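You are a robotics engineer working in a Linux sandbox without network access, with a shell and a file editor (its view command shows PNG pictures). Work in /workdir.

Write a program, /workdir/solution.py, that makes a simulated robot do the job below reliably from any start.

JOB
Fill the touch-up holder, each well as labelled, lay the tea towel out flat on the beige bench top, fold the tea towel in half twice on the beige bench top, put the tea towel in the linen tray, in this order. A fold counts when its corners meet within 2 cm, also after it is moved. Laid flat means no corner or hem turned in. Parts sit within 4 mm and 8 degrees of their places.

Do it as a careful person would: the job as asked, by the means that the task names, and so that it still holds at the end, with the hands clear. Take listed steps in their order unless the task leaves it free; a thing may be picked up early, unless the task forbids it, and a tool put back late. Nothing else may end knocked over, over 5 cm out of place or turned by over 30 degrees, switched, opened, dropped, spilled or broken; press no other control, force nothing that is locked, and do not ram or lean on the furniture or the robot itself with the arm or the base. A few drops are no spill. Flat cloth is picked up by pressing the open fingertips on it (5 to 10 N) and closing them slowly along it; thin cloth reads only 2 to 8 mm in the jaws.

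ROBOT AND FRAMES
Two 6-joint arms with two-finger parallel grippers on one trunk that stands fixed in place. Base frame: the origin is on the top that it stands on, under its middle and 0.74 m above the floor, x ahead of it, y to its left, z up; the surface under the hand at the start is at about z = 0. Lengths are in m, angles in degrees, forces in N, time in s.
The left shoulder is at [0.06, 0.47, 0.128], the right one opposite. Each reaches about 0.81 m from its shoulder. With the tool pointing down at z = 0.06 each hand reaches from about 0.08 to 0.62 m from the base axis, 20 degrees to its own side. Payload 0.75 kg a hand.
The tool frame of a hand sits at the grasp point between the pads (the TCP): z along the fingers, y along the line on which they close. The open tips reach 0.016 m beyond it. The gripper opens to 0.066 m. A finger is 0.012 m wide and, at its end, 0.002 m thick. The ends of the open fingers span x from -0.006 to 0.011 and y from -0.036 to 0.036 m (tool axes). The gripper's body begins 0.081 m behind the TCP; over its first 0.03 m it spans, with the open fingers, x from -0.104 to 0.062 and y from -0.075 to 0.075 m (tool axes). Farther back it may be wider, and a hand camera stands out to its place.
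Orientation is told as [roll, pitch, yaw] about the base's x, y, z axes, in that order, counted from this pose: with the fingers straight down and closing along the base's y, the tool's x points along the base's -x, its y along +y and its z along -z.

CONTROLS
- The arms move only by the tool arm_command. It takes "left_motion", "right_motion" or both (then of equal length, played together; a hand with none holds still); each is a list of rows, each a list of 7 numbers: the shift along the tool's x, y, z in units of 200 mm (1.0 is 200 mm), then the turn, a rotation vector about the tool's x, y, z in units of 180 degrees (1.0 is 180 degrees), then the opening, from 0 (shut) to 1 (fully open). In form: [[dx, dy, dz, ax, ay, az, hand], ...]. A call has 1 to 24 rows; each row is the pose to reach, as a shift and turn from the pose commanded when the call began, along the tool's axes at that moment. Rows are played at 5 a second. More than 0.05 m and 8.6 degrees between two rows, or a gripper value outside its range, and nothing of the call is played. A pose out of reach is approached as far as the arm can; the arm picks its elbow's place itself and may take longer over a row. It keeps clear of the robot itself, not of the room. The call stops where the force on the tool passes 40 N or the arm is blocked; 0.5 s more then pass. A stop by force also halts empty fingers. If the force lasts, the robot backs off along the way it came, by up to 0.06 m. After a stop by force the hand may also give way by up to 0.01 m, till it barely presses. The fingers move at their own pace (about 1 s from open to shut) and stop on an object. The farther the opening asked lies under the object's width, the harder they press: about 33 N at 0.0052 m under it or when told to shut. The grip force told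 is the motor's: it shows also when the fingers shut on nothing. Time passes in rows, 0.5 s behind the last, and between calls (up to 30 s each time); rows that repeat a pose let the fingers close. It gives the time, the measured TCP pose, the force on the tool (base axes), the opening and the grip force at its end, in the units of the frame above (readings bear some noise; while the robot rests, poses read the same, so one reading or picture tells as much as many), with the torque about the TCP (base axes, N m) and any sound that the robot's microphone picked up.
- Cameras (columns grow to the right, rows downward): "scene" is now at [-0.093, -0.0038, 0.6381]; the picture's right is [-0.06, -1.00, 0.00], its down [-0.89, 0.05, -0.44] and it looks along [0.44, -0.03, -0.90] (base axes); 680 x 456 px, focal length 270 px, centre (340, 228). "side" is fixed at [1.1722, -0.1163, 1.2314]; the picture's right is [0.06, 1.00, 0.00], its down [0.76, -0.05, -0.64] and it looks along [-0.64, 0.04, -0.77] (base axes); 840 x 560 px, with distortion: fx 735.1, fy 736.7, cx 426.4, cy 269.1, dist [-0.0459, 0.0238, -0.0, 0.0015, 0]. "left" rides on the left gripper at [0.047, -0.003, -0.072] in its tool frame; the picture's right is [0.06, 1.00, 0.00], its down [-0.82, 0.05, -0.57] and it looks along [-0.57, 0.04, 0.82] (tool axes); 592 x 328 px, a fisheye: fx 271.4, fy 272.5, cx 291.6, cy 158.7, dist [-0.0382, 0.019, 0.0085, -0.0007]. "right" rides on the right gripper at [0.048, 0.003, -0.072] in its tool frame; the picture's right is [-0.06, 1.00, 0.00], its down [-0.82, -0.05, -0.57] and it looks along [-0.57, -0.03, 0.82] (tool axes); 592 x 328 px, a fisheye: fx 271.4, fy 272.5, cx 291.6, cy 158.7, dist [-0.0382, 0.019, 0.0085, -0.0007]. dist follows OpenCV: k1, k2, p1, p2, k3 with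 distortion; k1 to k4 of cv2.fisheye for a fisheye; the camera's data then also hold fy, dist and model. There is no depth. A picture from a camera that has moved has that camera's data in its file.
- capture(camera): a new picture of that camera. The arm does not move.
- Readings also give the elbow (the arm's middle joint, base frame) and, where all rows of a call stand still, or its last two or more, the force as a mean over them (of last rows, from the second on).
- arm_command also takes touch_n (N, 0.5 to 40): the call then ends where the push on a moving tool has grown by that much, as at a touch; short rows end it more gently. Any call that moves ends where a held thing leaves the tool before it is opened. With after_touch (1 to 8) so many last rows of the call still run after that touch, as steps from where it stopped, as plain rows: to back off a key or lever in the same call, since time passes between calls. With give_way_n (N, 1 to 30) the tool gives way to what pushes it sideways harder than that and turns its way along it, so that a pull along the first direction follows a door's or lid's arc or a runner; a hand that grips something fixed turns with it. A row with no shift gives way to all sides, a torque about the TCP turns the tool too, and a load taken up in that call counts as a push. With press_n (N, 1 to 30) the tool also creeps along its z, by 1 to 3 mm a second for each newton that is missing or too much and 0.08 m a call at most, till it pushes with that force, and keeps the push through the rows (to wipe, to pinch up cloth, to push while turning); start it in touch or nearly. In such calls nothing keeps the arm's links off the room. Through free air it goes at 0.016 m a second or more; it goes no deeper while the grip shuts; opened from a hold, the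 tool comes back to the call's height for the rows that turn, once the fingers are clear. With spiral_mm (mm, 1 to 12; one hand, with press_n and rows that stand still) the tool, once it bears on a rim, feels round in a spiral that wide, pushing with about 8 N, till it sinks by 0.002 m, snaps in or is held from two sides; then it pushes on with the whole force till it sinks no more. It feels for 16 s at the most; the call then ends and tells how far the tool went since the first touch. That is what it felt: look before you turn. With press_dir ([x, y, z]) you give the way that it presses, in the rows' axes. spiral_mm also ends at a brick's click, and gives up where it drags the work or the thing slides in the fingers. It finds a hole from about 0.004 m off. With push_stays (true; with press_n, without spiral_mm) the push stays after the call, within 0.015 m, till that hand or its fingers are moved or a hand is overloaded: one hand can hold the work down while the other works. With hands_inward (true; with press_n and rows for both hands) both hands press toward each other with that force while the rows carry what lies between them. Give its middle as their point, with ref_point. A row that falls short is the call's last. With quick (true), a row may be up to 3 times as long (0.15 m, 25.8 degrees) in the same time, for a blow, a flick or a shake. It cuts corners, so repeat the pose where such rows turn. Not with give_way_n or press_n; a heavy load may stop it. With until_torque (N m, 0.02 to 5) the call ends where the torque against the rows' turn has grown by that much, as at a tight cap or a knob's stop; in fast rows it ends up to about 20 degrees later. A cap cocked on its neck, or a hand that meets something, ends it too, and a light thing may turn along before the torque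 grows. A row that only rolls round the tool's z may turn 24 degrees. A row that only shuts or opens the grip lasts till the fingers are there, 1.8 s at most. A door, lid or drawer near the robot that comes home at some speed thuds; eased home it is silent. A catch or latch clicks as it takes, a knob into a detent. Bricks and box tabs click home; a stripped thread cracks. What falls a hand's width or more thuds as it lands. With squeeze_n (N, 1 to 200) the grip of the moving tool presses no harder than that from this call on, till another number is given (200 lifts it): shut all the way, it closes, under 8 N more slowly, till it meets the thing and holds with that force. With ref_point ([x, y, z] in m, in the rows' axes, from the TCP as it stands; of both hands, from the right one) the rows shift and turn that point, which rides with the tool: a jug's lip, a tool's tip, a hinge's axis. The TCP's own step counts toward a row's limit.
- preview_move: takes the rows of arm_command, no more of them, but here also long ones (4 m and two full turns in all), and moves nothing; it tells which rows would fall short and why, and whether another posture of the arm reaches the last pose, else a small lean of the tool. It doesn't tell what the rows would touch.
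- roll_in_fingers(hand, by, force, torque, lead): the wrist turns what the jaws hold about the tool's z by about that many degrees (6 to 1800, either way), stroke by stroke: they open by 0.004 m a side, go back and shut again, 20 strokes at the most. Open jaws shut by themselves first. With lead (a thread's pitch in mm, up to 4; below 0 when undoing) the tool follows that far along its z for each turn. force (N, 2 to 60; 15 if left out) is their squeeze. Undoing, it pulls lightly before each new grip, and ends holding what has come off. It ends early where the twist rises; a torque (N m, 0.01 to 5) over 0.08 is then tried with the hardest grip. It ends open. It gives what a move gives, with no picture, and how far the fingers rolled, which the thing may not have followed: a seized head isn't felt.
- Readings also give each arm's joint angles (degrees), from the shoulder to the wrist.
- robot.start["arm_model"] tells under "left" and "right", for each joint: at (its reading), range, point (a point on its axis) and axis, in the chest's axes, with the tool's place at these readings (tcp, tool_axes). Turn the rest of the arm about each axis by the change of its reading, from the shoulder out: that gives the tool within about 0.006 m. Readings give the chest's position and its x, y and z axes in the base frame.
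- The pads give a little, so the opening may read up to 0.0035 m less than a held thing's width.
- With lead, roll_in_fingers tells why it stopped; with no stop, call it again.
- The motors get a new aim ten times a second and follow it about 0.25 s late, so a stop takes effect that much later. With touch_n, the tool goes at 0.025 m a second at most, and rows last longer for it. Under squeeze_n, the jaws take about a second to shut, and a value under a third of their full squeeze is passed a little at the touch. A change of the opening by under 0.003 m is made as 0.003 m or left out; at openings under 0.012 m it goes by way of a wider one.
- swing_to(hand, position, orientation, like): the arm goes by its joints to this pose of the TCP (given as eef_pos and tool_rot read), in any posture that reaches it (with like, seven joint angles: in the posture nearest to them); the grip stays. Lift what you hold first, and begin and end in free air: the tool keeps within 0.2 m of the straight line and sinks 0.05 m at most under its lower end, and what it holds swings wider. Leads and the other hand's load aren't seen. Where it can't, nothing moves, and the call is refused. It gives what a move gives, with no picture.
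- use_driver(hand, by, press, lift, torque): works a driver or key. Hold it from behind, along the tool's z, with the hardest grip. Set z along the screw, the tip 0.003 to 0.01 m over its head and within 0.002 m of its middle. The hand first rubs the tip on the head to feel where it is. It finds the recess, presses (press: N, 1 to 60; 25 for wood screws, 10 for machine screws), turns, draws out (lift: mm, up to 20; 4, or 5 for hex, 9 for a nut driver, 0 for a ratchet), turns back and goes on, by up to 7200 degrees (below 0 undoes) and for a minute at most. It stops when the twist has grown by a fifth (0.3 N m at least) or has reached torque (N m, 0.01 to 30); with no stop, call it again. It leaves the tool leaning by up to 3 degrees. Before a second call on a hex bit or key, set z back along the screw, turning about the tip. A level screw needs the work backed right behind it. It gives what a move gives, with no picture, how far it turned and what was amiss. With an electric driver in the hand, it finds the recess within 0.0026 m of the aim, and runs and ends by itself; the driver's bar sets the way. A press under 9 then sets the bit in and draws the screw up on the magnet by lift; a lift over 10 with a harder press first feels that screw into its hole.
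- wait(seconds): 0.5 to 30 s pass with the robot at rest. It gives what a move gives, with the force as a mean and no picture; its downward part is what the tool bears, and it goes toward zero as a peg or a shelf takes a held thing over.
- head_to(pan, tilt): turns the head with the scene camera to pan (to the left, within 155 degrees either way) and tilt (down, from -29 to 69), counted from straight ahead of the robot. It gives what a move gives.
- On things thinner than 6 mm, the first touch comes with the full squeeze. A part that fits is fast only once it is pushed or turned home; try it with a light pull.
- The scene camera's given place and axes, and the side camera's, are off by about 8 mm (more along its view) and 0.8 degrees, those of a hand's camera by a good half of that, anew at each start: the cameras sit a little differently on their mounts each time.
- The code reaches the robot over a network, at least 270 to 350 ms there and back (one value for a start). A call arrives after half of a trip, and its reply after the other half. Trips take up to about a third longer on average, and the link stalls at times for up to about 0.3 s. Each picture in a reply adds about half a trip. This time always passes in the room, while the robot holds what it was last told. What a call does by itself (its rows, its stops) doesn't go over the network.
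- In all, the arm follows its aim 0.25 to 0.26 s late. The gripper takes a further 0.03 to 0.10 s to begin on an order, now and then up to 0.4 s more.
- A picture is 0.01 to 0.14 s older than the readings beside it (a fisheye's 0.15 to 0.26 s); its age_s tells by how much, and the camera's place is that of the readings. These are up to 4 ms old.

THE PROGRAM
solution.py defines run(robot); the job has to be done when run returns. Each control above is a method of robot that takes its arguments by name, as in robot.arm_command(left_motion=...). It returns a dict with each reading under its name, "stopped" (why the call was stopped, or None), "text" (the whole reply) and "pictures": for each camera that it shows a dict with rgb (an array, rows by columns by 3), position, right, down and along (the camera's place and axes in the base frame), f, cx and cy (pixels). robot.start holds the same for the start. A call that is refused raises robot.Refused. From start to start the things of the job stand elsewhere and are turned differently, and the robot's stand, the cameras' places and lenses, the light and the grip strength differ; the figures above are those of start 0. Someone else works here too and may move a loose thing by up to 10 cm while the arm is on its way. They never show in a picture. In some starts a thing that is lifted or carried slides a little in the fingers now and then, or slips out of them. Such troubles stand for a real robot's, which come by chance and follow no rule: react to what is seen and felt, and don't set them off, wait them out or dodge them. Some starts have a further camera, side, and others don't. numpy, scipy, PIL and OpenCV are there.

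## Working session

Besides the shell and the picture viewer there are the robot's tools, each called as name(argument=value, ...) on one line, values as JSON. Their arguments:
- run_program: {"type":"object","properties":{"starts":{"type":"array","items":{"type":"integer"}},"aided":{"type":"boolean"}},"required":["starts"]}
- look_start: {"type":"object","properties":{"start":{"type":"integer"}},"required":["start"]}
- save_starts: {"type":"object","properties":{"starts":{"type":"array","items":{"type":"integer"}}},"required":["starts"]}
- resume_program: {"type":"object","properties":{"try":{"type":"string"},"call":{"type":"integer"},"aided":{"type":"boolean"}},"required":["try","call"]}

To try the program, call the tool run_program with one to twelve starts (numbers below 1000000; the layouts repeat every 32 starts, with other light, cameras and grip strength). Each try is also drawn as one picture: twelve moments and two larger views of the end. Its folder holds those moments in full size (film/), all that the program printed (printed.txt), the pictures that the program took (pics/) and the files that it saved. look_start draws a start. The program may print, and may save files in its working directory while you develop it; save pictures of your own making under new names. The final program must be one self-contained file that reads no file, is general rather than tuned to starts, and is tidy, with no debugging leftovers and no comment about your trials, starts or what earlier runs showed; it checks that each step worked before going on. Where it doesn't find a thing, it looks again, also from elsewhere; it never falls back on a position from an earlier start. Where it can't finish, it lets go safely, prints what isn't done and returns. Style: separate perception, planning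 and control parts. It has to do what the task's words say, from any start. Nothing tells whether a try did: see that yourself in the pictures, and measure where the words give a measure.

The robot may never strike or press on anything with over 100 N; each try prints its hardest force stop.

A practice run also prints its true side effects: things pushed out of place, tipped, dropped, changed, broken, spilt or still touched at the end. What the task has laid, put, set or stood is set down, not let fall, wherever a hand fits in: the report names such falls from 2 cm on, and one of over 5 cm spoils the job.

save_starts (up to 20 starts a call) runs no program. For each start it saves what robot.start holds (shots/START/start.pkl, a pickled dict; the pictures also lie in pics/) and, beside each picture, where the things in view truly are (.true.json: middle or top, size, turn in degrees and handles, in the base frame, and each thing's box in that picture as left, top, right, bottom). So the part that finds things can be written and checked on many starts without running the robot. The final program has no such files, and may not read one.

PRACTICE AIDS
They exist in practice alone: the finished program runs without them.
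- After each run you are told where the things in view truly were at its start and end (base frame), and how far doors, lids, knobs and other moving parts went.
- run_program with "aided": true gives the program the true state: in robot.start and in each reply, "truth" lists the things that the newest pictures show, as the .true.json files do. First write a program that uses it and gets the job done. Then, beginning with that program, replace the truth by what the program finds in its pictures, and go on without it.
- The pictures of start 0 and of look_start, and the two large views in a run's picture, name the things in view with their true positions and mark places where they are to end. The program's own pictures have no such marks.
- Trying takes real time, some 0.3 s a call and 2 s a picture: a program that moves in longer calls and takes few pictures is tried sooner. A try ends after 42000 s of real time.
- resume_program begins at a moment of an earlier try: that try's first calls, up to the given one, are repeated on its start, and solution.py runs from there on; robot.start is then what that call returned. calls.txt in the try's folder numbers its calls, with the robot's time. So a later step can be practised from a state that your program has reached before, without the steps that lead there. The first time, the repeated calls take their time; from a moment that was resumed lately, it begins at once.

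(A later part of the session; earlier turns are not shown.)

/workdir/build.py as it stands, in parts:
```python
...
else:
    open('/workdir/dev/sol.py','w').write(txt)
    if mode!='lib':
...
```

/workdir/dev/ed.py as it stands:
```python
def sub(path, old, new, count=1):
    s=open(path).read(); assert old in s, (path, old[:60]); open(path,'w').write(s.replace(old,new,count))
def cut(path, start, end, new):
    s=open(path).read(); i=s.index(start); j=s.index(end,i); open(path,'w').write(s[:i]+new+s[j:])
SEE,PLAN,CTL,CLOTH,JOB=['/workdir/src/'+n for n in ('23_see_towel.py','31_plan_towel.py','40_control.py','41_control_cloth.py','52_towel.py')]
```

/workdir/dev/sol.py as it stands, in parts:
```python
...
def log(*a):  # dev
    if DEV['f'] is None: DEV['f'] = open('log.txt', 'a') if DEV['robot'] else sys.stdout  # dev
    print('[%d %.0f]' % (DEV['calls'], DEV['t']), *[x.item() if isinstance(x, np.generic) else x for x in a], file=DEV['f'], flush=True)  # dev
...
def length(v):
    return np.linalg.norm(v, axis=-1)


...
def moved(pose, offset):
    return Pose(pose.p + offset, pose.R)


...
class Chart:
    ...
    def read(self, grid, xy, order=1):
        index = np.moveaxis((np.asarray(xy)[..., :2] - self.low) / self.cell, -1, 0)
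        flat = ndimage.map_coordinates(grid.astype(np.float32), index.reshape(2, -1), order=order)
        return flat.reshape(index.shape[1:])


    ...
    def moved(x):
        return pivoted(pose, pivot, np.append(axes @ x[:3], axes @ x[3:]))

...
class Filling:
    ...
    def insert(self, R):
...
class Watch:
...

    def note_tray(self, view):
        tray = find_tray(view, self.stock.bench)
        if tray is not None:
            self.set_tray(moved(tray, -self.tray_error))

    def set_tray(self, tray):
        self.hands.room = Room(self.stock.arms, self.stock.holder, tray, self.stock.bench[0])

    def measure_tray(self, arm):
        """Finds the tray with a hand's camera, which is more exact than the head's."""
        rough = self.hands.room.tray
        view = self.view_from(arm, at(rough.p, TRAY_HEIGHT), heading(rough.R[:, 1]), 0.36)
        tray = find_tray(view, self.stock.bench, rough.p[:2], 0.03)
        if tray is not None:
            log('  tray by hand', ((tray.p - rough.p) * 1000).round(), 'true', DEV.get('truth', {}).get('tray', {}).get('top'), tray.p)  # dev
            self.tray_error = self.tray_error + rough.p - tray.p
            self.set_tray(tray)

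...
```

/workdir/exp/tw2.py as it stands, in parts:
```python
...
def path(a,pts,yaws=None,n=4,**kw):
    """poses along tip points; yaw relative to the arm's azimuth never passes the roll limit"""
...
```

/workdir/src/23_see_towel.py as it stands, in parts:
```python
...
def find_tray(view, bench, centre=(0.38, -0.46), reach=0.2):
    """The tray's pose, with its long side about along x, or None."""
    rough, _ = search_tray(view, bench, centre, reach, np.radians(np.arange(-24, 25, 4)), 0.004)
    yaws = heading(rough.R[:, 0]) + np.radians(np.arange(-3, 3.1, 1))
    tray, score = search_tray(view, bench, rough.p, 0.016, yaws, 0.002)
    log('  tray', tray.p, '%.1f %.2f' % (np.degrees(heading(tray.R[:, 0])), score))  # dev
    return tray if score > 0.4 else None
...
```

```bash
cd /workdir && cat > /tmp/e.py <<'EOF'
import sys; sys.path.insert(0,'/workdir/dev')
from ed import *
cut(JOB,'    def note_tray','    def set_tray','''    def note_tray(self, view):
        """Takes the tray's pose from a picture of the head camera, unless that shows it about where it was."""
        tray, room = find_tray(view, self.stock.bench), self.hands.room
        if tray is not None:
            tray = moved(tray, -self.tray_error)
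            self.set_tray(room.tray if room and length(tray.p - room.tray.p) < 0.025 else tray)

''')
sub(JOB,'rough.p[:2], 0.03)','rough.p[:2], 0.045)')
EOF
python3 /tmp/e.py && python3 build.py lib; python3 - <<'EOF'
import glob,re
for f in sorted(glob.glob('/workdir/runs/*/log.txt')):
    run=f.split('/')[-2]
    if run[:3]<'082': continue
    L=open(f).read().split('\n')
    for i,l in enumerate(L):
        if re.search(r'\] (packet|strip) TRUE',l):
            print(run,l.split()[2],re.search(r'01 .* open',l).group(0)[:-5],'|',L[i+1].split('size')[1][:30],'REJ' if 'REJECT' in L[i+2] else '')
EOF
sed -n 1,175p src/23_see_towel.py
```

```text
built lib 3363 lines
082_start34 strip 01 5 32 12 03 416 12 422 02 427 13 411 |  [439. 151.] shortfall 8 turn  
082_start34 strip 01 1038] strip TRUE [[522, 37, 2], [532, 31, 1], [102, 72, 1], [113, 71, 5]] 01 12 32 12 03 410 12 432 02 421 13 421 |  [434. 154.] shortfall 15 turn 
082_start34 packet 01 4 32 12 03 18 12 9 02 9 13 19 |  [223. 156.] shortfall 10 turn 
082_start34 packet 01 3 32 12 03 18 12 8 02 9 13 19 |  [222. 156.] shortfall 11 turn 
082_start34 packet 01 7 32 5 03 7 12 9 02 7 13 10 |  [234. 165.] shortfall 10 turn 
082_start37 strip 01 18 32 6 03 423 12 412 02 418 13 418 |  [450. 151.] shortfall 10 turn 
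082_start37 strip 01 17 32 6 03 422 12 421 02 425 13 420 |  [441. 149.] shortfall 8 turn  
082_start37 strip 01 17 32 6 03 423 12 421 02 425 13 420 |  [442. 151.] shortfall 8 turn  
082_start37 strip 01 16 32 7 03 422 12 422 02 424 13 420 |  [446. 148.] shortfall 8 turn  
082_start37 strip 01 16 32 6 03 406 12 405 02 408 13 404 |  [433. 154.] shortfall 12 turn 
082_start38 strip 01 6 32 6 03 410 12 411 02 412 13 409 |  [433. 153.] shortfall 16 turn 
082_start38 packet 01 8 32 22 03 23 12 9 02 14 13 20 |  [227. 155.] shortfall 7 turn  
082_start38 packet 01 6 32 23 03 22 12 9 02 13 13 20 |  [228. 158.] shortfall 9 turn  
082_start38 packet 01 6 32 8 03 12 12 5 02 11 13 8 |  [231. 154.] shortfall 8 turn  
082_start40 strip 01 5 32 3 03 416 12 417 02 414 13 419 |  [434. 148.] shortfall 14 turn 
082_start40 packet 01 4 32 20 03 15 12 21 02 21 13 19 |  [228. 159.] shortfall 16 turn 
082_start40 packet 01 4 32 21 03 15 12 21 02 22 13 19 |  [228. 159.] shortfall 16 turn 
082_start40 packet 01 2 32 14 03 10 12 10 02 8 13 9 |  [238. 163.] shortfall 13 turn 
082_start43 strip 01 4 32 4 03 431 12 428 02 430 13 428 |  [440. 148.] shortfall 8 turn  
082_start43 packet 01 19 32 3 03 16 12 11 02 17 13 14 |  [225. 156.] shortfall 10 turn 
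082_start43 packet 01 19 32 4 03 15 12 11 02 17 13 14 |  [226. 156.] shortfall 10 turn 
082_start43 packet 01 11 32 7 03 12 12 7 02 7 13 4 |  [229. 162.] shortfall 10 turn 
082_start52 strip 01 6 32 5 03 411 12 415 02 413 13 414 |  [439. 152.] shortfall 16 turn 
082_start52 packet 01 8 32 19 03 8 12 17 02 19 13 14 |  [227. 156.] shortfall 12 turn 
082_start52 packet 01 8 32 19 03 8 12 17 02 19 13 14 |  [228. 156.] shortfall 12 turn 
082_start52 packet 01 5 32 11 03 5 12 11 02 8 13 7 |  [235. 160.] shortfall 8 turn  
082_start54 strip 01 25 32 13 03 421 12 419 02 431 13 409 |  [447. 152.] shortfall 18 turn 
082_start54 strip 01 14 32 13 03 399 12 405 02 409 13 396 |  [421. 156.] shortfall 15 turn 
082_start54 strip 01 14 32 15 03 395 12 404 02 407 13 391 |  [421. 158.] shortfall 13 turn 
082_start54 strip 01 12 32 16 03 374 12 395 02 387 13 382 |  [408. 163.] shortfall 14 turn 
084_start39 strip 01 2 32 3 03 423 12 420 02 420 13 423 |  [434. 146.] shortfall 13 turn 
084_start39 strip 01 2 32 4 03 413 12 411 02 410 13 414 |  [415. 155.] shortfall 23 turn 
084_start39 packet 01 1 32 8 03 10 12 6 02 7 13 9 |  [221. 158.] shortfall 8 turn  
084_start39 packet 01 4 32 6 03 10 12 8 02 5 13 13 |  [229. 157.] shortfall 10 turn 
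088_start33 strip 01 2 32 4 03 429 12 426 02 426 13 429 |  [438. 145.] shortfall 11 turn 
088_start33 strip 01 2 32 6 03 406 12 399 02 400 13 405 |  [413. 152.] shortfall 13 turn 
088_start33 packet 01 7 32 9 03 30 12 20 02 23 13 25 |  [226. 168.] shortfall 14 turn 
088_start33 packet 01 2 32 21 03 18 12 7 02 5 13 17 |  [239. 167.] shortfall 12 turn 
088_start36 strip 01 7 32 4 03 420 12 420 02 420 13 421 |  [434. 147.] shortfall 11 turn 
088_start36 packet 01 9 32 3 03 2 12 13 02 5 13 10 |  [222. 155.] shortfall 10 turn 
088_start36 packet 01 9 32 3 03 4 12 12 02 6 13 9 |  [232. 159.] shortfall 8 turn  
088_start37 strip 01 6 32 4 03 432 12 424 02 429 13 427 |  [441. 147.] shortfall 9 turn  
088_start37 packet 01 6 32 4 03 5 12 6 02 8 13 4 |  [221. 163.] shortfall 12 turn 
088_start37 packet 01 8 32 4 03 6 12 6 02 10 13 4 |  [234. 168.] shortfall 11 turn 
088_start38 strip 01 9 32 4 03 415 12 420 02 419 13 416 |  [436. 149.] shortfall 14 turn 
088_start38 packet 01 10 32 8 03 12 12 5 02 10 13 8 |  [221. 153.] shortfall 5 turn  
088_start38 packet 01 10 32 5 03 11 12 5 02 10 13 9 |  [234. 157.] shortfall 9 turn  
088_start39 strip 01 5 32 6 03 417 12 423 02 422 13 417 |  [432. 147.] shortfall 11 turn 
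088_start39 packet 01 4 32 4 03 8 12 6 02 6 13 10 |  [223. 153.] shortfall 9 turn  
088_start39 packet 01 4 32 5 03 8 12 6 02 5 13 10 |  [227. 153.] shortfall 7 turn  
088_start41 strip 01 8 32 7 03 420 12 421 02 414 13 427 |  [436. 149.] shortfall 8 turn  
088_start41 strip 01 11 32 4 03 426 12 433 02 423 13 436 |  [439. 149.] shortfall 14 turn 
089_start35 strip 01 4 32 4 03 426 12 422 02 425 13 423 |  [438. 145.] shortfall 10 turn 
089_start35 packet 01 3 32 5 03 5 12 9 02 9 13 5 |  [222. 154.] shortfall 8 turn  
089_start35 packet 01 5 32 7 03 6 12 10 02 12 13 5 |  [234. 159.] shortfall 8 turn  
089_start42 strip 01 3 32 4 03 417 12 416 02 415 13 417 |  [435. 148.] shortfall 16 turn 
089_start42 packet 01 5 32 27 03 3 12 26 02 29 13 6 |  [229. 157.] shortfall 18 turn REJ
089_start44 strip 01 2 32 7 03 420 12 424 02 426 13 418 |  [437. 147.] shortfall 10 turn 
089_start44 packet 01 3 32 23 03 26 12 6 02 4 13 28 |  [222. 158.] shortfall 12 turn 
089_start44 packet 01 6 32 5 03 6 12 7 02 2 13 11 |  [234. 159.] shortfall 9 turn  
089_start45 strip 01 2 32 7 03 422 12 426 02 426 13 422 |  [435. 146.] shortfall 10 turn 
089_start47 strip 01 7 32 4 03 419 12 416 02 422 13 413 |  [442. 149.] shortfall 17 turn 
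089_start49 strip 01 3 32 9 03 415 12 419 02 417 13 418 |  [437. 152.] shortfall 10 turn 
089_start51 strip 01 7 32 9 03 410 12 419 02 414 13 415 |  [441. 153.] shortfall 19 turn 
089_start57 strip 01 6 32 7 03 412 12 417 02 415 13 414 |  [428. 151.] shortfall 13 turn 
089_start60 strip 01 4 32 9 03 420 12 425 02 427 13 418 |  [437. 147.] shortfall 10 turn 
091_start57 strip 01 6 32 7 03 412 12 417 02 415 13 414 |  [428. 151.] shortfall 13 turn 
092_start57 strip 01 6 32 7 03 412 12 417 02 415 13 414 |  [428. 151.] shortfall 13 turn 
093_start57 strip 01 6 32 7 03 412 12 417 02 415 13 414 |  [428. 151.] shortfall 13 
093_start57 strip 01 7 32 7 03 381 12 389 02 383 13 386 |  [391. 162.] shortfall 17 
093_start57 strip 01 7 32 8 03 384 12 392 02 387 13 389 |  [402. 161.] shortfall 15 
094_start57 strip 01 5 32 6 03 424 12 428 02 426 13 426 |  [433. 147.] shortfall 10 turn 
095_start57 strip 01 5 32 7 03 427 12 432 02 429 13 429 |  [433. 144.] shortfall 9 
095_start57 strip 01 5 32 7 03 427 12 433 02 429 13 431 |  [437. 144.] shortfall 12 
095_start57 strip 01 12 32 12 03 414 12 436 02 426 13 425 |  [433. 146.] shortfall 7 
095_start57 strip 01 12 32 13 03 427 12 432 02 421 13 438 |  [441. 146.] shortfall 16 
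096_start57 strip 01 6 32 7 03 412 12 417 02 415 13 414 |  [429. 151.] shortfall 13 turn 
096_start57 packet 01 64 32 15 03 12 12 63 02 4 13 72 |  [240. 165.] shortfall 19 turn REJ
097_start57 strip 01 6 32 7 03 412 12 417 02 415 13 414 |  [428. 151.] shortfall 13 
097_start57 strip 01 6 32 7 03 426 12 433 02 430 13 429 |  [423. 158.] shortfall 32 
097_start57 strip 01 6 32 7 03 430 12 437 02 434 13 433 |  [431. 148.] shortfall 9 
098_start61 strip 01 9 32 4 03 428 12 424 02 430 13 422 |  [442. 144.] shortfall 15 
098_start61 strip 01 9 32 2 03 434 12 427 02 434 13 427 |  [433. 150.] shortfall 13 
098_start61 strip 01 8 32 2 03 432 12 427 02 432 13 427 |  [437. 147.] shortfall 12 
098_start61 strip 01 8 32 18 03 414 12 394 02 399 13 409 |  [414. 155.] shortfall 15 
098_start61 strip 01 6 32 19 03 434 12 416 02 418 13 432 |  [438. 148.] shortfall 11 
098_start61 strip 01 5 32 14 03 426 12 412 02 414 13 424 |  [429. 155.] shortfall 10 
098_start61 strip 01 5 32 13 03 435 12 423 02 424 13 434 |  [436. 147.] shortfall 14 
098_start61 strip 01 6 32 8 03 430 12 421 02 423 13 428 |  [433. 147.] shortfall 9 
098_start61 strip 01 9 32 1 03 432 12 427 02 433 13 426 |  [436. 147.] shortfall 8 
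098_start61 strip 01 13 32 4 03 434 12 421 02 431 13 424 |  [435. 148.] shortfall 9 
098_start61 strip 01 19 32 3 03 433 12 416 02 431 13 418 |  [438. 150.] shortfall 13 
098_start62 strip 01 3 32 3 03 429 12 429 02 427 13 431 |  [439. 144.] shortfall 9 
098_start62 strip 01 3 32 4 03 431 12 430 02 428 13 433 |  [438. 146.] shortfall 9 
098_start62 strip 01 2 32 3 03 432 12 429 02 428 13 432 |  [438. 146.] shortfall 8 
098_start62 strip 01 6 32 5 03 432 12 433 02 427 13 438 |  [439. 147.] shortfall 9 
098_start62 strip 01 5 32 5 03 430 12 430 02 425 13 435 |  [440. 147.] shortfall 8 
098_start62 strip 01 4 32 5 03 432 12 430 02 427 13 435 |  [440. 147.] shortfall 7 
098_start62 strip 01 3 32 4 03 430 12 428 02 426 13 432 |  [439. 148.] shortfall 8 
098_start62 strip 01 4 32 3 03 423 12 423 02 420 13 426 |  [422. 160.] shortfall 32 
098_start62 strip 01 5 32 2 03 403 12 405 02 401 13 407 |  [404. 151.] shortfall 18 
098_start62 strip 01 3 32 3 03 432 12 432 02 429 13 435 |  [438. 146.] shortfall 8 
098_start64 strip 01 5 32 4 03 424 12 427 02 426 13 425 |  [432. 143.] shortfall 10 
098_start64 strip 01 9 32 4 03 427 12 433 02 426 13 434 |  [434. 144.] shortfall 8 
098_start64 strip 01 9 32 4 03 413 12 421 02 414 13 420 |  [426. 148.] shortfall 9 
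098_start64 strip 01 6 32 4 03 430 12 434 02 431 13 433 |  [434. 145.] shortfall 7 
098_start64 strip 01 4 32 5 03 430 12 431 02 431 13 431 |  [433. 145.] shortfall 9 
098_start64 strip 01 4 32 5 03 431 12 433 02 432 13 432 |  [432. 145.] shortfall 7 
098_start64 strip 01 4 32 5 03 433 12 436 02 434 13 435 |  [431. 149.] shortfall 12 
098_start64 strip 01 4 32 4 03 432 12 436 02 433 13 435 |  [430. 149.] shortfall 14 
098_start64 strip 01 6 32 5 03 431 12 431 02 430 13 432 |  [433. 144.] shortfall 6 
098_start64 strip 01 4 32 4 03 426 12 428 02 426 13 428 |  [429. 148.] shortfall 8 
098_start64 strip 01 6 32 4 03 428 12 431 02 430 13 429 |  [432. 145.] shortfall 7 
098_start66 strip 01 9 32 4 03 428 12 427 02 428 13 427 |  [448. 147.] shortfall 11 
098_start66 strip 01 2 32 5 03 434 12 432 02 433 13 433 |  [439. 148.] shortfall 9 
098_start66 strip 01 2 32 4 03 434 12 431 02 433 13 432 |  [440. 149.] shortfall 8 
098_start66 strip 01 2 32 4 03 432 12 429 02 431 13 430 |  [442. 149.] shortfall 7 
098_start66 strip 01 3 32 5 03 429 12 425 02 427 13 427 |  [442. 150.] shortfall 7 
098_start66 strip 01 2 32 4 03 403 12 400 02 401 13 402 |  [425. 165.] shortfall 13 
098_start66 strip 01 11 32 4 03 415 12 424 02 415 13 424 |  [431. 157.] shortfall 13 
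098_start66 strip 01 16 32 9 03 390 12 410 02 397 13 403 |  [435. 169.] shortfall 19 
098_start66 strip 01 16 32 9 03 402 12 421 02 409 13 415 |  [440. 164.] shortfall 14 
098_start68 strip 01 3 32 5 03 431 12 426 02 427 13 429 |  [444. 145.] shortfall 12 
098_start68 strip 01 5 32 10 03 427 12 416 02 417 13 425 |  [431. 147.] shortfall 8 
098_start68 strip 01 4 32 9 03 431 12 422 02 422 13 431 |  [437. 147.] shortfall 7 
098_start68 strip 01 3 32 9 03 422 12 413 02 413 13 422 |  [422. 153.] shortfall 14 
098_start68 strip 01 13 32 13 03 431 12 409 02 419 13 421 |  [429. 154.] shortfall 16 
098_start69 strip 01 3 32 10 03 423 12 431 02 429 13 425 |  [442. 146.] shortfall 10 
098_start69 strip 01 3 32 12 03 424 12 436 02 434 13 426 |  [438. 147.] shortfall 9 
098_start69 strip 01 2 32 10 03 425 12 435 02 433 13 427 |  [441. 147.] shortfall 8 
098_start69 strip 01 3 32 11 03 425 12 435 02 433 13 426 |  [440. 148.] shortfall 8 
098_start69 strip 01 2 32 11 03 423 12 432 02 431 13 424 |  [441. 148.] shortfall 9 
098_start69 strip 01 2 32 12 03 422 12 432 02 431 13 423 |  [441. 148.] shortfall 8 
098_start69 strip 01 2 32 11 03 425 12 433 02 433 13 425 |  [441. 148.] shortfall 8 
098_start69 strip 01 2 32 10 03 426 12 433 02 433 13 426 |  [441. 147.] shortfall 9 
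098_start69 strip 01 2 32 11 03 423 12 432 02 431 13 424 |  [440. 149.] shortfall 10 
098_start69 strip 01 4 32 11 03 422 12 432 02 430 13 425 |  [442. 150.] shortfall 9 
098_start70 strip 01 6 32 5 03 419 12 425 02 421 13 423 |  [439. 147.] shortfall 15 
098_start70 strip 01 6 32 5 03 423 12 429 02 426 13 426 |  [441. 144.] shortfall 16 
098_start70 strip 01 7 32 5 03 424 12 430 02 427 13 427 |  [437. 145.] shortfall 14 
098_start70 strip 01 24 32 5 03 401 12 423 02 403 13 421 |  [436. 157.] shortfall 16 
098_start70 strip 01 22 32 5 03 412 12 434 02 416 13 430 |  [443. 154.] shortfall 13 
098_start70 strip 01 24 32 5 03 408 12 429 02 409 13 427 |  [440. 159.] shortfall 15 
098_start70 strip 01 22 32 6 03 410 12 430 02 412 13 428 |  [442. 155.] shortfall 15 
098_start70 strip 01 20 32 9 03 423 12 432 02 415 13 440 |  [446. 147.] shortfall 17 
098_start70 strip 01 24 32 6 03 423 12 436 02 418 13 441 |  [447. 152.] shortfall 24 
098_start71 strip 01 5 32 7 03 422 12 431 02 427 13 426 |  [437. 145.] shortfall 10 
098_start71 strip 01 5 32 8 03 422 12 431 02 428 13 425 |  [434. 146.] shortfall 9 
098_start71 strip 01 5 32 8 03 428 12 437 02 434 13 431 |  [439. 144.] shortfall 8 
098_start71 strip 01 6 32 8 03 426 12 435 02 432 13 429 |  [439. 146.] shortfall 10 
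098_start71 strip 01 13 32 7 03 425 12 437 02 427 13 435 |  [442. 146.] shortfall 12 
098_start71 strip 01 13 32 8 03 421 12 436 02 425 13 432 |  [440. 148.] shortfall 10 
098_start71 strip 01 1436] strip TRUE [[497, 46, 7], [514, 39, 7], [78, 40, 1], [86, 35, 3]] 01 18 32 10 03 411 12 436 02 419 13 428 |  [438. 150.] shortfall 8 
098_start71 strip 01 32 32 3 03 418 12 432 02 417 13 433 |  [445. 155.] shortfall 15 
098_start71 strip 01 36 32 4 03 404 12 425 02 405 13 424 |  [428. 155.] shortfall 18 
098_start71 strip 01 37 32 5 03 367 12 398 02 371 13 394 |  [406. 159.] shortfall 28 
098_start71 strip 01 37 32 5 03 384 12 413 02 387 13 410 |  [420. 156.] shortfall 25 
100_start57 strip 01 6 32 7 03 412 12 417 02 415 13 414 |  [428. 151.] shortfall 13 turn 
100_start57 strip 01 6 32 8 03 416 12 421 02 418 13 418 |  [430. 151.] shortfall 12 turn 
100_start57 packet 01 23 32 10 03 21 12 5 02 27 13 8 |  [227. 165.] shortfall 16 turn REJ
101_start83 strip 01 1417] strip TRUE [[537, -16, 6], [536, -14, 1], [111, 22, 1], [118, 12, 3]] 01 5 32 12 03 420 12 427 02 428 13 419 |  [444. 145.] shortfall 12 turn 
101_start83 packet 01 7 32 4 03 12 12 6 02 9 13 8 |  [223. 156.] shortfall 9 turn  
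101_start83 packet 01 7 32 3 03 11 12 5 02 8 13 8 |  [234. 162.] shortfall 8 turn  
101_start85 strip 01 7 32 8 03 426 12 429 02 429 13 426 |  [438. 144.] shortfall 11 turn 
101_start85 packet 01 9 32 2 03 12 12 6 02 9 13 8 |  [219. 154.] shortfall 6 turn  
101_start85 packet 01 13 32 4 03 12 12 5 02 10 13 8 |  [234. 162.] shortfall 9 turn  
101_start86 strip 01 2 32 8 03 421 12 428 02 428 13 421 |  [443. 145.] shortfall 13 turn 
101_start86 packet 01 4 32 6 03 9 12 9 02 9 13 10 |  [223. 153.] shortfall 7 turn  
101_start86 packet 01 4 32 4 03 7 12 6 02 7 13 8 |  [235. 164.] shortfall 7 turn  
101_start87 strip 01 7 32 9 03 424 12 422 02 428 13 418 |  [443. 145.] shortfall 15 turn 
101_start87 strip 01 9 32 8 03 431 12 426 02 435 13 422 |  [437. 146.] shortfall 13 turn 
101_start87 strip 01 10 32 7 03 414 12 408 02 418 13 404 |  [422. 150.] shortfall 13 turn REJ
101_start89 strip 01 2 32 3 03 429 12 429 02 428 13 430 |  [439. 142.] shortfall 14 turn 
101_start89 packet 01 6 32 9 03 11 12 11 02 15 13 11 |  [224. 160.] shortfall 14 turn 
101_start89 packet 01 9 32 6 03 12 12 5 02 7 13 9 |  [237. 164.] shortfall 10 turn 
101_start91 strip 01 11 32 7 03 425 12 421 02 427 13 419 |  [443. 145.] shortfall 18 turn 
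101_start91 strip 01 11 32 3 03 430 12 424 02 430 13 423 |  [440. 144.] shortfall 14 turn 
101_start91 strip 01 11 32 3 03 424 12 416 02 424 13 416 |  [433. 147.] shortfall 12 turn 
101_start91 packet 01 32 32 25 03 7 12 14 02 23 13 36 |  [234. 161.] shortfall 14 turn REJ
101_start92 strip 01 14 32 5 03 419 12 427 02 423 13 423 |  [444. 144.] shortfall 15 turn 
101_start92 packet 01 14 32 10 03 20 12 9 02 11 13 18 |  [219. 154.] shortfall 26 turn 
101_start92 packet 01 15 32 11 03 18 12 10 02 13 13 19 |  [239. 167.] shortfall 13 turn 


# ======================================================================================
# Perception: the towel and the tray
# ======================================================================================

TOWEL_SIZE = np.array([0.435, 0.295])
PLAID_PITCH = 0.040
TRAY_HALF = np.array([0.1485, 0.1185])
TRAY_HEIGHT = 0.030
TRAY_FLOOR = 0.004
SHARP_CORNER, BLUNT_CORNER, TUCKED_CORNER = np.radians([100, 127, 140])
CORNER_SHARES = ((1, 1), (-1, 1), (-1, -1), (1, -1))

Tip = namedtuple("Tip", "p inward angle")


class Slab(namedtuple("Slab", "centre along size shortfall")):
    """The rectangle round a piece of cloth; shortfall is the farthest that the cloth stays inside its border."""

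    def place(self, along, across):
        """The point at these shares, from -1 to 1, of the half length and the half width."""
        return self.centre + (along * self.size[0] * self.along + across * self.size[1] * left_of(self.along)) / 2

    def corners(self):
        return np.array([self.place(*shares) for shares in CORNER_SHARES])

    def facing(self, way):
        """The same slab with its long axis pointing to the side of a direction."""
        return self._replace(along=self.along * np.copysign(1.0, self.along @ way))

    def pose(self):
        return flat_pose(self.centre, heading(self.along))


class Cloth:
    """The towel in a view, drawn on a level plane as if seen from straight above."""

    def __init__(self, view, chart, z=0.003):
        self.chart = chart
        colours, self.seen = chart.draw(view, view.colour, z)
        self.colours = colours * self.seen[..., None]
        blue, _ = blue_tint(self.colours)
        near_blue = ndimage.distance_transform_edt(blue < 0.04) * chart.cell < 0.008
        labels, _ = ndimage.label(ndimage.binary_opening((blue > -0.07) & near_blue & self.seen))
        blue_areas = np.bincount(labels[(blue > 0.04) & (labels > 0)], minlength=labels.max() + 1) * chart.cell ** 2
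        self.mask = ndimage.binary_fill_holes(blue_areas[labels] > max(0.0006, 0.15 * blue_areas.max()))
        self.points = chart.places[self.mask]
        self.area = len(self.points) * chart.cell ** 2
        DEV['cloth'] = self  # dev

    def tip_near(self, place, outward, reach=0.05):
        """The point of cloth that sticks out most near a place, or None if there is no cloth."""
        radius = 0.035
        points = self.points[length(self.points - place) < reach + radius]
        if (length(points - place) < reach).sum() < 20:
            return None
        for _ in range(4):
            near = points[length(points - place) < reach]
            ahead = near @ outward
            tip = near[ahead > ahead.max() - 0.001].mean(axis=0)
            behind = points[length(points - tip) < radius]
            outward = unit(tip - behind.mean(axis=0))
        return Tip(tip, -outward, 2 * len(behind) * (self.chart.cell / radius) ** 2)

    def corner_near(self, place, inward):
        """A corner by the sharp edge of its blue, with its angle just behind the tip; None if there is no cloth."""
        cell, depth = self.chart.cell, 0.01
        bridged = ndimage.distance_transform_edt(blue_tint(self.colours)[0] < 0.04) * cell < 0.006
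        tight = self.mask & ndimage.binary_fill_holes(ndimage.distance_transform_edt(bridged) * cell > 0.0055)
        points = self.chart.places[tight & (length(self.chart.places - place) < 0.08)]
        if len(points) < 200:
            return None
        behind = points @ inward - (points @ inward).min()
        angle = 2 * np.arctan((behind < depth).sum() * (cell / depth) ** 2)
        return Tip(points[behind < 0.0015].mean(axis=0), inward, angle)

    def tips(self):
        """The corners of the outline."""
        cells = int(0.03 / self.chart.cell)
        disc = (length(np.stack(np.indices((2 * cells + 1,) * 2), axis=-1) - cells) <= cells).astype(np.float32)
        hidden_cloth = ~self.seen & (ndimage.distance_transform_edt(~self.mask) * self.chart.cell < 0.011)
        share = cv2.filter2D((self.mask | hidden_cloth).astype(np.float32), -1, disc / disc.sum())
        share[~self.mask] = 1.0
        tips = []
        for place in self.chart.places[(share == ndimage.minimum_filter(share, 2 * cells + 1)) & (share < 0.42)]:
            around = self.points[length(self.points - place) < 0.03].mean(axis=0)
            tip = self.tip_near(place, unit(place - around), 0.02)
            if tip and all(length(tip.p - other.p) > 0.02 for other in tips):
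                tips.append(tip)
        return tips

    def distance_to(self, places):
        """How far places are from the cloth; nil where they are hidden."""
        return self.chart.read(ndimage.distance_transform_edt(self.seen & ~self.mask) * self.chart.cell, places)

    def reach(self, place, way, inward):
        """How far the cloth goes on along a way from a place on its hem; None if its end is hidden."""
        steps = np.arange(0.06, 0.17, self.chart.cell)
        lines = place + np.arange(0.0, 0.04, 0.005)[:, None, None] * inward + steps[:, None] * way
        covered, seen = (self.chart.read(layer, lines) > 0.5 for layer in (self.mask, self.seen))
        _, ends = np.nonzero(covered[:, :-2] & ~covered[:, 1:-1] & seen[:, 2:])
        return np.median(steps[ends]) if len(ends) > 2 else None

    def slab(self):
        centre, size, degrees = cv2.minAreaRect(self.points.astype(np.float32))
        along = direction(np.radians(degrees + 90 * (size[1] > size[0])))
        slab = Slab(np.array(centre), along, np.sort(size)[::-1], 0.0)
        corners = slab.corners()
        border = np.linspace(corners, np.roll(corners, 1, axis=0), 40)
        return slab._replace(shortfall=self.distance_to(border).max())

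    def redness(self):
        """Where the plaid's white lines are."""
        return self.colours[..., 0] / np.maximum(self.colours[..., 2], 1.0)

    def weave_along(self, way, region):
        """The share of the pattern in a region of the chart that comes from lines about along a direction."""
        inner = region & ndimage.binary_erosion(self.mask, iterations=int(0.004 / self.chart.cell))
        if inner.sum() * self.chart.cell ** 2 < 0.004:
            return 0.0
        places, values = self.chart.places[inner], self.redness[inner] - self.redness[inner].mean()

        def share(slant):
            across = places @ left_of(direction(heading(way) + slant))
            rows = ((across - across.min()) / 0.003).astype(int)
            return (np.bincount(rows, values) ** 2 / np.maximum(np.bincount(rows), 1)).sum() / (values @ values)

        return max(map(share, np.radians(np.arange(-8, 9, 2))))

    def white_line(self, place, inward, depths):
        """A point abreast of a place and the direction of the plaid's nearest white line that runs inward; or None."""
        offsets = np.arange(-PLAID_PITCH / 2, PLAID_PITCH / 2, 0.00025)
        inner = ndimage.binary_erosion(self.mask & self.seen, iterations=int(0.003 / self.chart.cell))
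        best = (0.12, None)
        for slant in np.radians(np.arange(-8, 9)):
            way = direction(heading(inward) + slant)
            places = place + offsets[:, None, None] * left_of(way) + np.arange(*depths, 0.002)[:, None] * way
            valid = self.chart.read(inner, places) > 0.99
            count = valid.sum(axis=1)
            profile = (self.chart.read(self.redness, places) * valid).sum(axis=1) / np.maximum(count, 1)
            if (count > 8).mean() > 0.5:
                rise = ndimage.gaussian_filter1d(np.where(count > 8, profile - np.median(profile[count > 8]), 0.0), 8)
                if rise.max() > best[0]:
                    best = (rise.max(), (place + offsets[rise.argmax()] * left_of(way), way))
        return best[1]

    def line_at_hem(self, place, inward):
        """Where the plaid's white line that runs inward from near a place meets the hem; None if none shows."""
        found = self.white_line(place, inward, (0.008, 0.07))
        if found is None:
            return None
        line = found[0] + np.arange(-0.03, 0.03, 0.0005)[:, None] * found[1]
        covered = self.chart.read(self.mask, line) > 0.5
        return line[covered.argmax()] if covered.any() and not covered[0] else None


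Hem = namedtuple("Hem", "fault left right far")


def hem_between(left, right, middle, fault=0.0):
    """A long hem; it is a far one if it lies beyond the cloth's middle."""
    blunt = sum(abs(tip.angle - SHARP_CORNER) for tip in (left, right))
    fault += 0.5 * max(TOWEL_SIZE[0] - length(left.p - right.p), 0.0) + 0.02 * blunt
    return Hem(fault, left, right, (middle - right.p) @ left_of(left.p - right.p) > 0)


def long_hems(cloth):
    """The pairs of tips that look like the ends of a long hem which lies uppermost."""
    hems = []
    for left, right in itertools.combinations(sorted(cloth.tips(), key=lambda tip: -tip.p[1]), 2):
        span, hem = length(left.p - right.p), unit(left.p - right.p)
        if 0.34 < span < TOWEL_SIZE[0] + 0.025 and hem[1] > 0.45 and cloth.area > 0.052:
            inside = (cloth.chart.places - right.p) @ left_of(hem)
```

```bash
cd /workdir && ls && ls src && wc -l src/*.py && diff -rq src tmp/src_a; cmp solution.py tmp/release_a.py && echo same
```

```text
build.py
dev
exp
pics
runs
shots
solution.py
src
start0
tmp
00_head.py
10_geometry.py
20_see_base.py
21_see_holder.py
22_see_containers.py
23_see_towel.py
30_plan.py
31_plan_towel.py
40_control.py
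41_control_cloth.py
50_setup.py
51_fill.py
52_towel.py
    34 src/00_head.py
   263 src/10_geometry.py
   216 src/20_see_base.py
   153 src/21_see_holder.py
   274 src/22_see_containers.py
   302 src/23_see_towel.py
   199 src/30_plan.py
   376 src/31_plan_towel.py
   219 src/40_control.py
   264 src/41_control_cloth.py
    91 src/50_setup.py
   356 src/51_fill.py
   616 src/52_towel.py
  3363 total
Files src/22_see_containers.py and tmp/src_a/22_see_containers.py differ
Files src/23_see_towel.py and tmp/src_a/23_see_towel.py differ
Files src/31_plan_towel.py and tmp/src_a/31_plan_towel.py differ
Files src/41_control_cloth.py and tmp/src_a/41_control_cloth.py differ
Files src/51_fill.py and tmp/src_a/51_fill.py differ
Files src/52_towel.py and tmp/src_a/52_towel.py differ
same
```

```bash
cd /workdir && diff -ru tmp/src_a src | head -500
```

```text
diff -ru tmp/src_a/22_see_containers.py src/22_see_containers.py
--- tmp/src_a/22_see_containers.py	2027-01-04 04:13:27.466918130 +0000
+++ src/22_see_containers.py	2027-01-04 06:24:49.332003775 +0000
@@ -5,6 +5,7 @@
 # ======================================================================================
 
 BAND = 1
+BRIGHTER_THAN_HOLDER = 80
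 Fit = namedtuple("Fit", "pose share support")
 
 
@@ -39,6 +40,10 @@
     return min(kind.colour) > 160
 
 
+def is_colourless(kind):
+    return np.ptp(kind.colour) < 50
+
+
 def coloured_like(view, kind):
     """An image of how well each pixel fits the container's colour; the towel's blue is more cyan."""
     blue, violet = blue_tint(view.colour)
@@ -157,9 +162,18 @@
     return uv[peaks][np.argsort(-patch[peaks])[:6]]
 
 
+def solidity(view, fit, kind, pose):
+    """From 0 to 1, how well a white or grey container's ends show its colour; the rims of blue things look grey too."""
+    foot, *_, cap = (view.outline_of(part) > 0 for part in container_parts(kind, pose))
+    ends = (cap if stands(pose) else cap | foot) & (view.blocked == 0)
+    return min(fit[ends].mean() / 0.6, 1.0) if is_colourless(kind) and ends.any() else 1.0
+
+
 def container_candidates(view, kind, free, level, fallen):
     """Scores and poses for the container at each patch of its colour: standing, and lying if it may have fallen."""
     fit = coloured_like(view, kind)
+    if level > 0 and is_colourless(kind):
+        fit = fit * (view.colour.mean(axis=-1) > BRIGHTER_THAN_HOLDER)
     for seed in colour_seeds(view, fit, kind, free):
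         guesses = [(flat_pose(view.on_level(seed, level + z), z=level), 0.018)
                    for z in np.arange(kind.height - 0.008, 0.0, -0.03)]
@@ -170,13 +184,21 @@
         for pose, _ in sorted(rough, key=lambda found: -found[1])[:4]:
             pose, score = search_near(view, fit, kind, pose, 0.004, 0.001)
             if free(middle_of(kind, pose)):
-                yield score * (1.0 if stands(pose) else 0.85), kind, pose
+                yield score * solidity(view, fit, kind, pose) * (1.0 if stands(pose) else 0.85), kind, pose
 
 
-def best_candidates(candidates):
-    """The pose and the score of each kind; no two get the same place, and a white one may be another's band."""
+def best_candidates(candidates, vain_looks):
+    """The pose and the score of each kind; no two get the same place.
+
+    A white or grey one may be another's band and ranks lower, as does a place where a kind was looked for in vain.
+    """
+    def rank(candidate):
+        score, kind, pose = candidate
+        looks = sum(length(middle_of(kind, pose) - place) < 0.02 for place in vain_looks[kind])
+        return -score * (0.7 if is_white(kind) else 0.8 if is_colourless(kind) else 1.0) * 0.7 ** looks
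+
     found = {}
-    for score, kind, pose in sorted(candidates, key=lambda each: -each[0] * (0.7 if is_white(each[1]) else 1.0)):
+    for score, kind, pose in sorted(candidates, key=rank):
         taken = any(length((middle_of(kind, pose) - middle_of(other, there))[:2]) < 0.8 * (kind.radius + other.radius)
                     for other, (there, _) in found.items())
         if score > 0.3 and kind not in found and not taken:
diff -ru tmp/src_a/23_see_towel.py src/23_see_towel.py
--- tmp/src_a/23_see_towel.py	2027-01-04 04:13:27.466952820 +0000
+++ src/23_see_towel.py	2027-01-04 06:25:01.090810766 +0000
@@ -292,7 +292,7 @@
     yaws = heading(rough.R[:, 0]) + np.radians(np.arange(-3, 3.1, 1))
     tray, score = search_tray(view, bench, rough.p, 0.016, yaws, 0.002)
     log('  tray', tray.p, '%.1f %.2f' % (np.degrees(heading(tray.R[:, 0])), score))  # dev
-    return tray if score > 0.25 else None
+    return tray if score > 0.4 else None
 def draw_cloth(cloth, tips=(), slab=None, marks=(), size=360):  # dev
     im = np.clip(cloth.colours, 0, 255).astype(np.uint8).copy(); im[cloth.mask ^ ndimage.binary_erosion(cloth.mask)] = (255, 0, 0)  # dev
     P = lambda p: tuple(int(round(x)) for x in ((np.asarray(p)[:2] - cloth.chart.low) / cloth.chart.cell)[::-1])  # dev
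diff -ru tmp/src_a/31_plan_towel.py src/31_plan_towel.py
--- tmp/src_a/31_plan_towel.py	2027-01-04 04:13:27.467011710 +0000
+++ src/31_plan_towel.py	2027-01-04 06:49:37.581263373 +0000
@@ -217,12 +217,12 @@
 
 
 def plan_lay_away(room, hands):
-    """Poses for two hands that lay the hanging towel out away from the robot.
+    """Poses for two hands that lay the hanging towel out away from the robot, and short of the bench's far edge.
 
     They sink slowly at first, so that its lower corners slide on the bench and are not turned under.
     """
-    first = np.mean([tip_of(hand.pose)[0] for hand in hands])
-    course = [(first, 0.262), (0.26, 0.2), (0.36, 0.145), (0.43, 0.09), (0.48, 0.052), (0.5, 0.038)]
+    first, end = np.mean([tip_of(hand.pose)[0] for hand in hands]), min(0.5, room.far_edge - 0.082)
+    course = zip([first, *end * np.array([0.52, 0.72, 0.86, 0.96, 1.0])], [0.262, 0.2, 0.145, 0.09, 0.052, 0.038])
     return [route[2::3] for route in pair_routes(hands, [(x, room.lane, z) for x, z in course])]
 
 
@@ -353,8 +353,11 @@
     return Scoop(before, under, moved(under, to_lower_tip)) if fits else None
 
 
+Carry = namedtuple("Carry", "lift over beyond lay")
+
+
 def plan_carry(hand, tray, outward):
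-    """Routes that lift a scooped packet, take it beyond the tray's far rim, and lay it in over that rim."""
+    """Poses that lift a scooped packet, take it over the tray and beyond its far rim, and lay it in over that rim."""
     kinematics, start = hand
     nose, hang, way = tip_of(start)[:2], SECOND_FOLD.hang, -tray.R[:2, 0]
     hold = relative(edge_frame(nose, tip_of(start)[2], outward, SCOOP_TILT), start)
@@ -369,4 +372,5 @@
                                          for back, z in ((0.03, 0.12), (0.09, hang), (0.11, high))]
     course = [(-0.045, hang + 0.012), (0.02, hang + 0.012), (0.055, hang - 0.003), (0.085, hang - 0.038),
               (0.107, hang - 0.072), (0.14, hang - 0.095), (0.2, 0.056), (TRAY_HALF[0] + 0.088, 0.022)]
-    return lift, pose(rim - 0.045 * way, high, way), [pose(rim + inside * way, z, way) for inside, z in course]
+    return Carry(lift, pose(tray.p[:2] - 0.03 * way, high, way), pose(rim - 0.045 * way, high, way),
+                 [pose(rim + inside * way, z, way) for inside, z in course])
diff -ru tmp/src_a/41_control_cloth.py src/41_control_cloth.py
--- tmp/src_a/41_control_cloth.py	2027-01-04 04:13:27.466971770 +0000
+++ src/41_control_cloth.py	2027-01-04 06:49:37.581419734 +0000
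@@ -157,7 +157,7 @@
         if len(holding) < len(arms):
             raise Dangling("the towel slipped out of one hand", holding[0])
         if stopped:
-            raise Trouble("an arm was stopped with the towel")
+            raise Trouble("the towel slipped out" if "left the tool" in stopped else "an arm was stopped on its way")
 
     def carry(self, routes, speed, rest=0):
         """Takes holding hands along their routes."""
diff -ru tmp/src_a/51_fill.py src/51_fill.py
--- tmp/src_a/51_fill.py	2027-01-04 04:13:27.466935740 +0000
+++ src/51_fill.py	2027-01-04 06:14:18.329035307 +0000
@@ -10,6 +10,7 @@
     def __init__(self, arms, holder, bench):
         self.arms, self.holder, self.bench = arms, holder, bench
         self.loose, self.seated, self.astray = {}, set(), set()
+        self.vain_looks = defaultdict(list)
 
     def missing(self):
         return [kind for kind in KINDS if kind not in self.seated and kind not in self.loose]
@@ -34,8 +35,10 @@
 
     def on_bench(self, points):
         xy = points[..., :2]
-        off_robot = (length(xy) > 0.06) & (length(xy - self.arms[0].shoulder[:2]) > 0.10)
-        return ~self.on_holder(xy) & off_robot & ((xy < self.bench) & (xy > [-0.09, -0.26])).all(axis=-1)
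+        off_post = length(np.maximum(xy, [0.0, -np.inf])) > 0.06
+        off_foot = length(xy - self.arms[0].shoulder[:2]) > 0.10
+        inside = ((xy < self.bench - 0.015) & (xy > [-0.09, -0.26])).all(axis=-1)
+        return inside & off_post & off_foot & ~self.on_holder(xy)
 
     def hide_seated(self, view):
         block(view, [part for kind in self.seated for part in container_parts(kind, self.seat(kind))])
@@ -52,7 +55,7 @@
             if kind in self.astray:
                 candidates += container_candidates(view, kind, within(self.on_holder), HOLDER_TOP, True)
                 candidates += container_candidates(view, kind, within(self.near_free_well), WELL_FLOOR, False)
-        return best_candidates(candidates)
+        return best_candidates(candidates, self.vain_looks)
 
     def survey(self, view):
         """Starts afresh from a picture of the head camera."""
@@ -68,7 +71,7 @@
         noted = set()
         for kind, (pose, score) in self.find(view, point, 0.14).items():
             as_known = kind in self.loose and length(middle_of(kind, pose) - middle_of(kind, self.loose[kind])) < 0.015
-            vacant = all(length(pose.p - other.p) > 0.025 for other in self.loose.values())
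+            vacant = all(length(pose.p - there.p) > 0.025 for other, there in self.loose.items() if other != kind)
             if as_known or (vacant and score > 0.45):
                 fit = refine_resting(view, kind, pose)
                 log('  near', kind.name, fit.pose.p, '%.2f %.2f' % (score, fit.share), as_known, 'stands' if stands(pose) else np.degrees(heading(fit.pose.R[:, 2])))  # dev
@@ -205,6 +208,7 @@
                 raise Trouble(f"the {kind.name} is out of reach")
             self.cross_to(poses[0], gap=FULL_GAP)
             if kind not in self.stock.update_near(self.rig.look(self.arm), before.p):
+                self.stock.vain_looks[kind].append(middle_of(kind, before))
                 break
             if length(self.stock.loose[kind].p - before.p) < 0.015:
                 return
diff -ru tmp/src_a/52_towel.py src/52_towel.py
--- tmp/src_a/52_towel.py	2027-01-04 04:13:27.466990680 +0000
+++ src/52_towel.py	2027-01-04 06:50:59.573155529 +0000
@@ -51,9 +51,11 @@
         raise Trouble("the towel or the tray was not found")
 
     def note_tray(self, view):
-        tray = find_tray(view, self.stock.bench)
+        """Takes the tray's pose from a picture of the head camera, unless that shows it about where it was."""
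+        tray, room = find_tray(view, self.stock.bench), self.hands.room
         if tray is not None:
-            self.set_tray(moved(tray, -self.tray_error))
+            tray = moved(tray, -self.tray_error)
+            self.set_tray(room.tray if room and length(tray.p - room.tray.p) < 0.025 else tray)
 
     def set_tray(self, tray):
         self.hands.room = Room(self.stock.arms, self.stock.holder, tray, self.stock.bench[0])
@@ -62,7 +64,7 @@
         """Finds the tray with a hand's camera, which is more exact than the head's."""
         rough = self.hands.room.tray
         view = self.view_from(arm, at(rough.p, TRAY_HEIGHT), heading(rough.R[:, 1]), 0.36)
-        tray = find_tray(view, self.stock.bench, rough.p[:2], 0.03)
+        tray = find_tray(view, self.stock.bench, rough.p[:2], 0.045)
         if tray is not None:
             log('  tray by hand', ((tray.p - rough.p) * 1000).round(), 'true', DEV.get('truth', {}).get('tray', {}).get('top'), tray.p)  # dev
             self.tray_error = self.tray_error + rough.p - tray.p
@@ -467,12 +469,14 @@
             hands.slip_off(arm)
             raise Trouble("the folded towel was not taken by all its layers")
         hold = hands.hand(arm)._replace(pose=arm.pose)
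-        hands.carry({arm: in_steps([arm.aim] + plan_carry(hold, hands.room.tray, outward)[0])}, 0.1, rest=3)
+        plan = plan_carry(hold, hands.room.tray, outward)
+        hands.carry({arm: in_steps([arm.aim] + plan.lift)}, 0.1, rest=3)
+        hands.carry({arm: in_steps([arm.aim, plan.over])}, 0.12, rest=1)
         side_shot(self.rig, 'carry')  # dev
         self.watch.note_tray(self.rig.overview(bare_bench=False))
-        _, beyond, lay = plan_carry(hold, hands.room.tray, outward)
-        hands.carry({arm: in_steps([arm.aim, beyond])}, 0.12, rest=4)
-        hands.lay({arm: lay})
+        plan = plan_carry(hold, hands.room.tray, outward)
+        hands.carry({arm: in_steps([arm.aim, plan.beyond])}, 0.08, rest=4)
+        hands.lay({arm: plan.lay})
         side_shot(self.rig, 'in_tray')  # dev
         hands.slip_off(arm)
 
```

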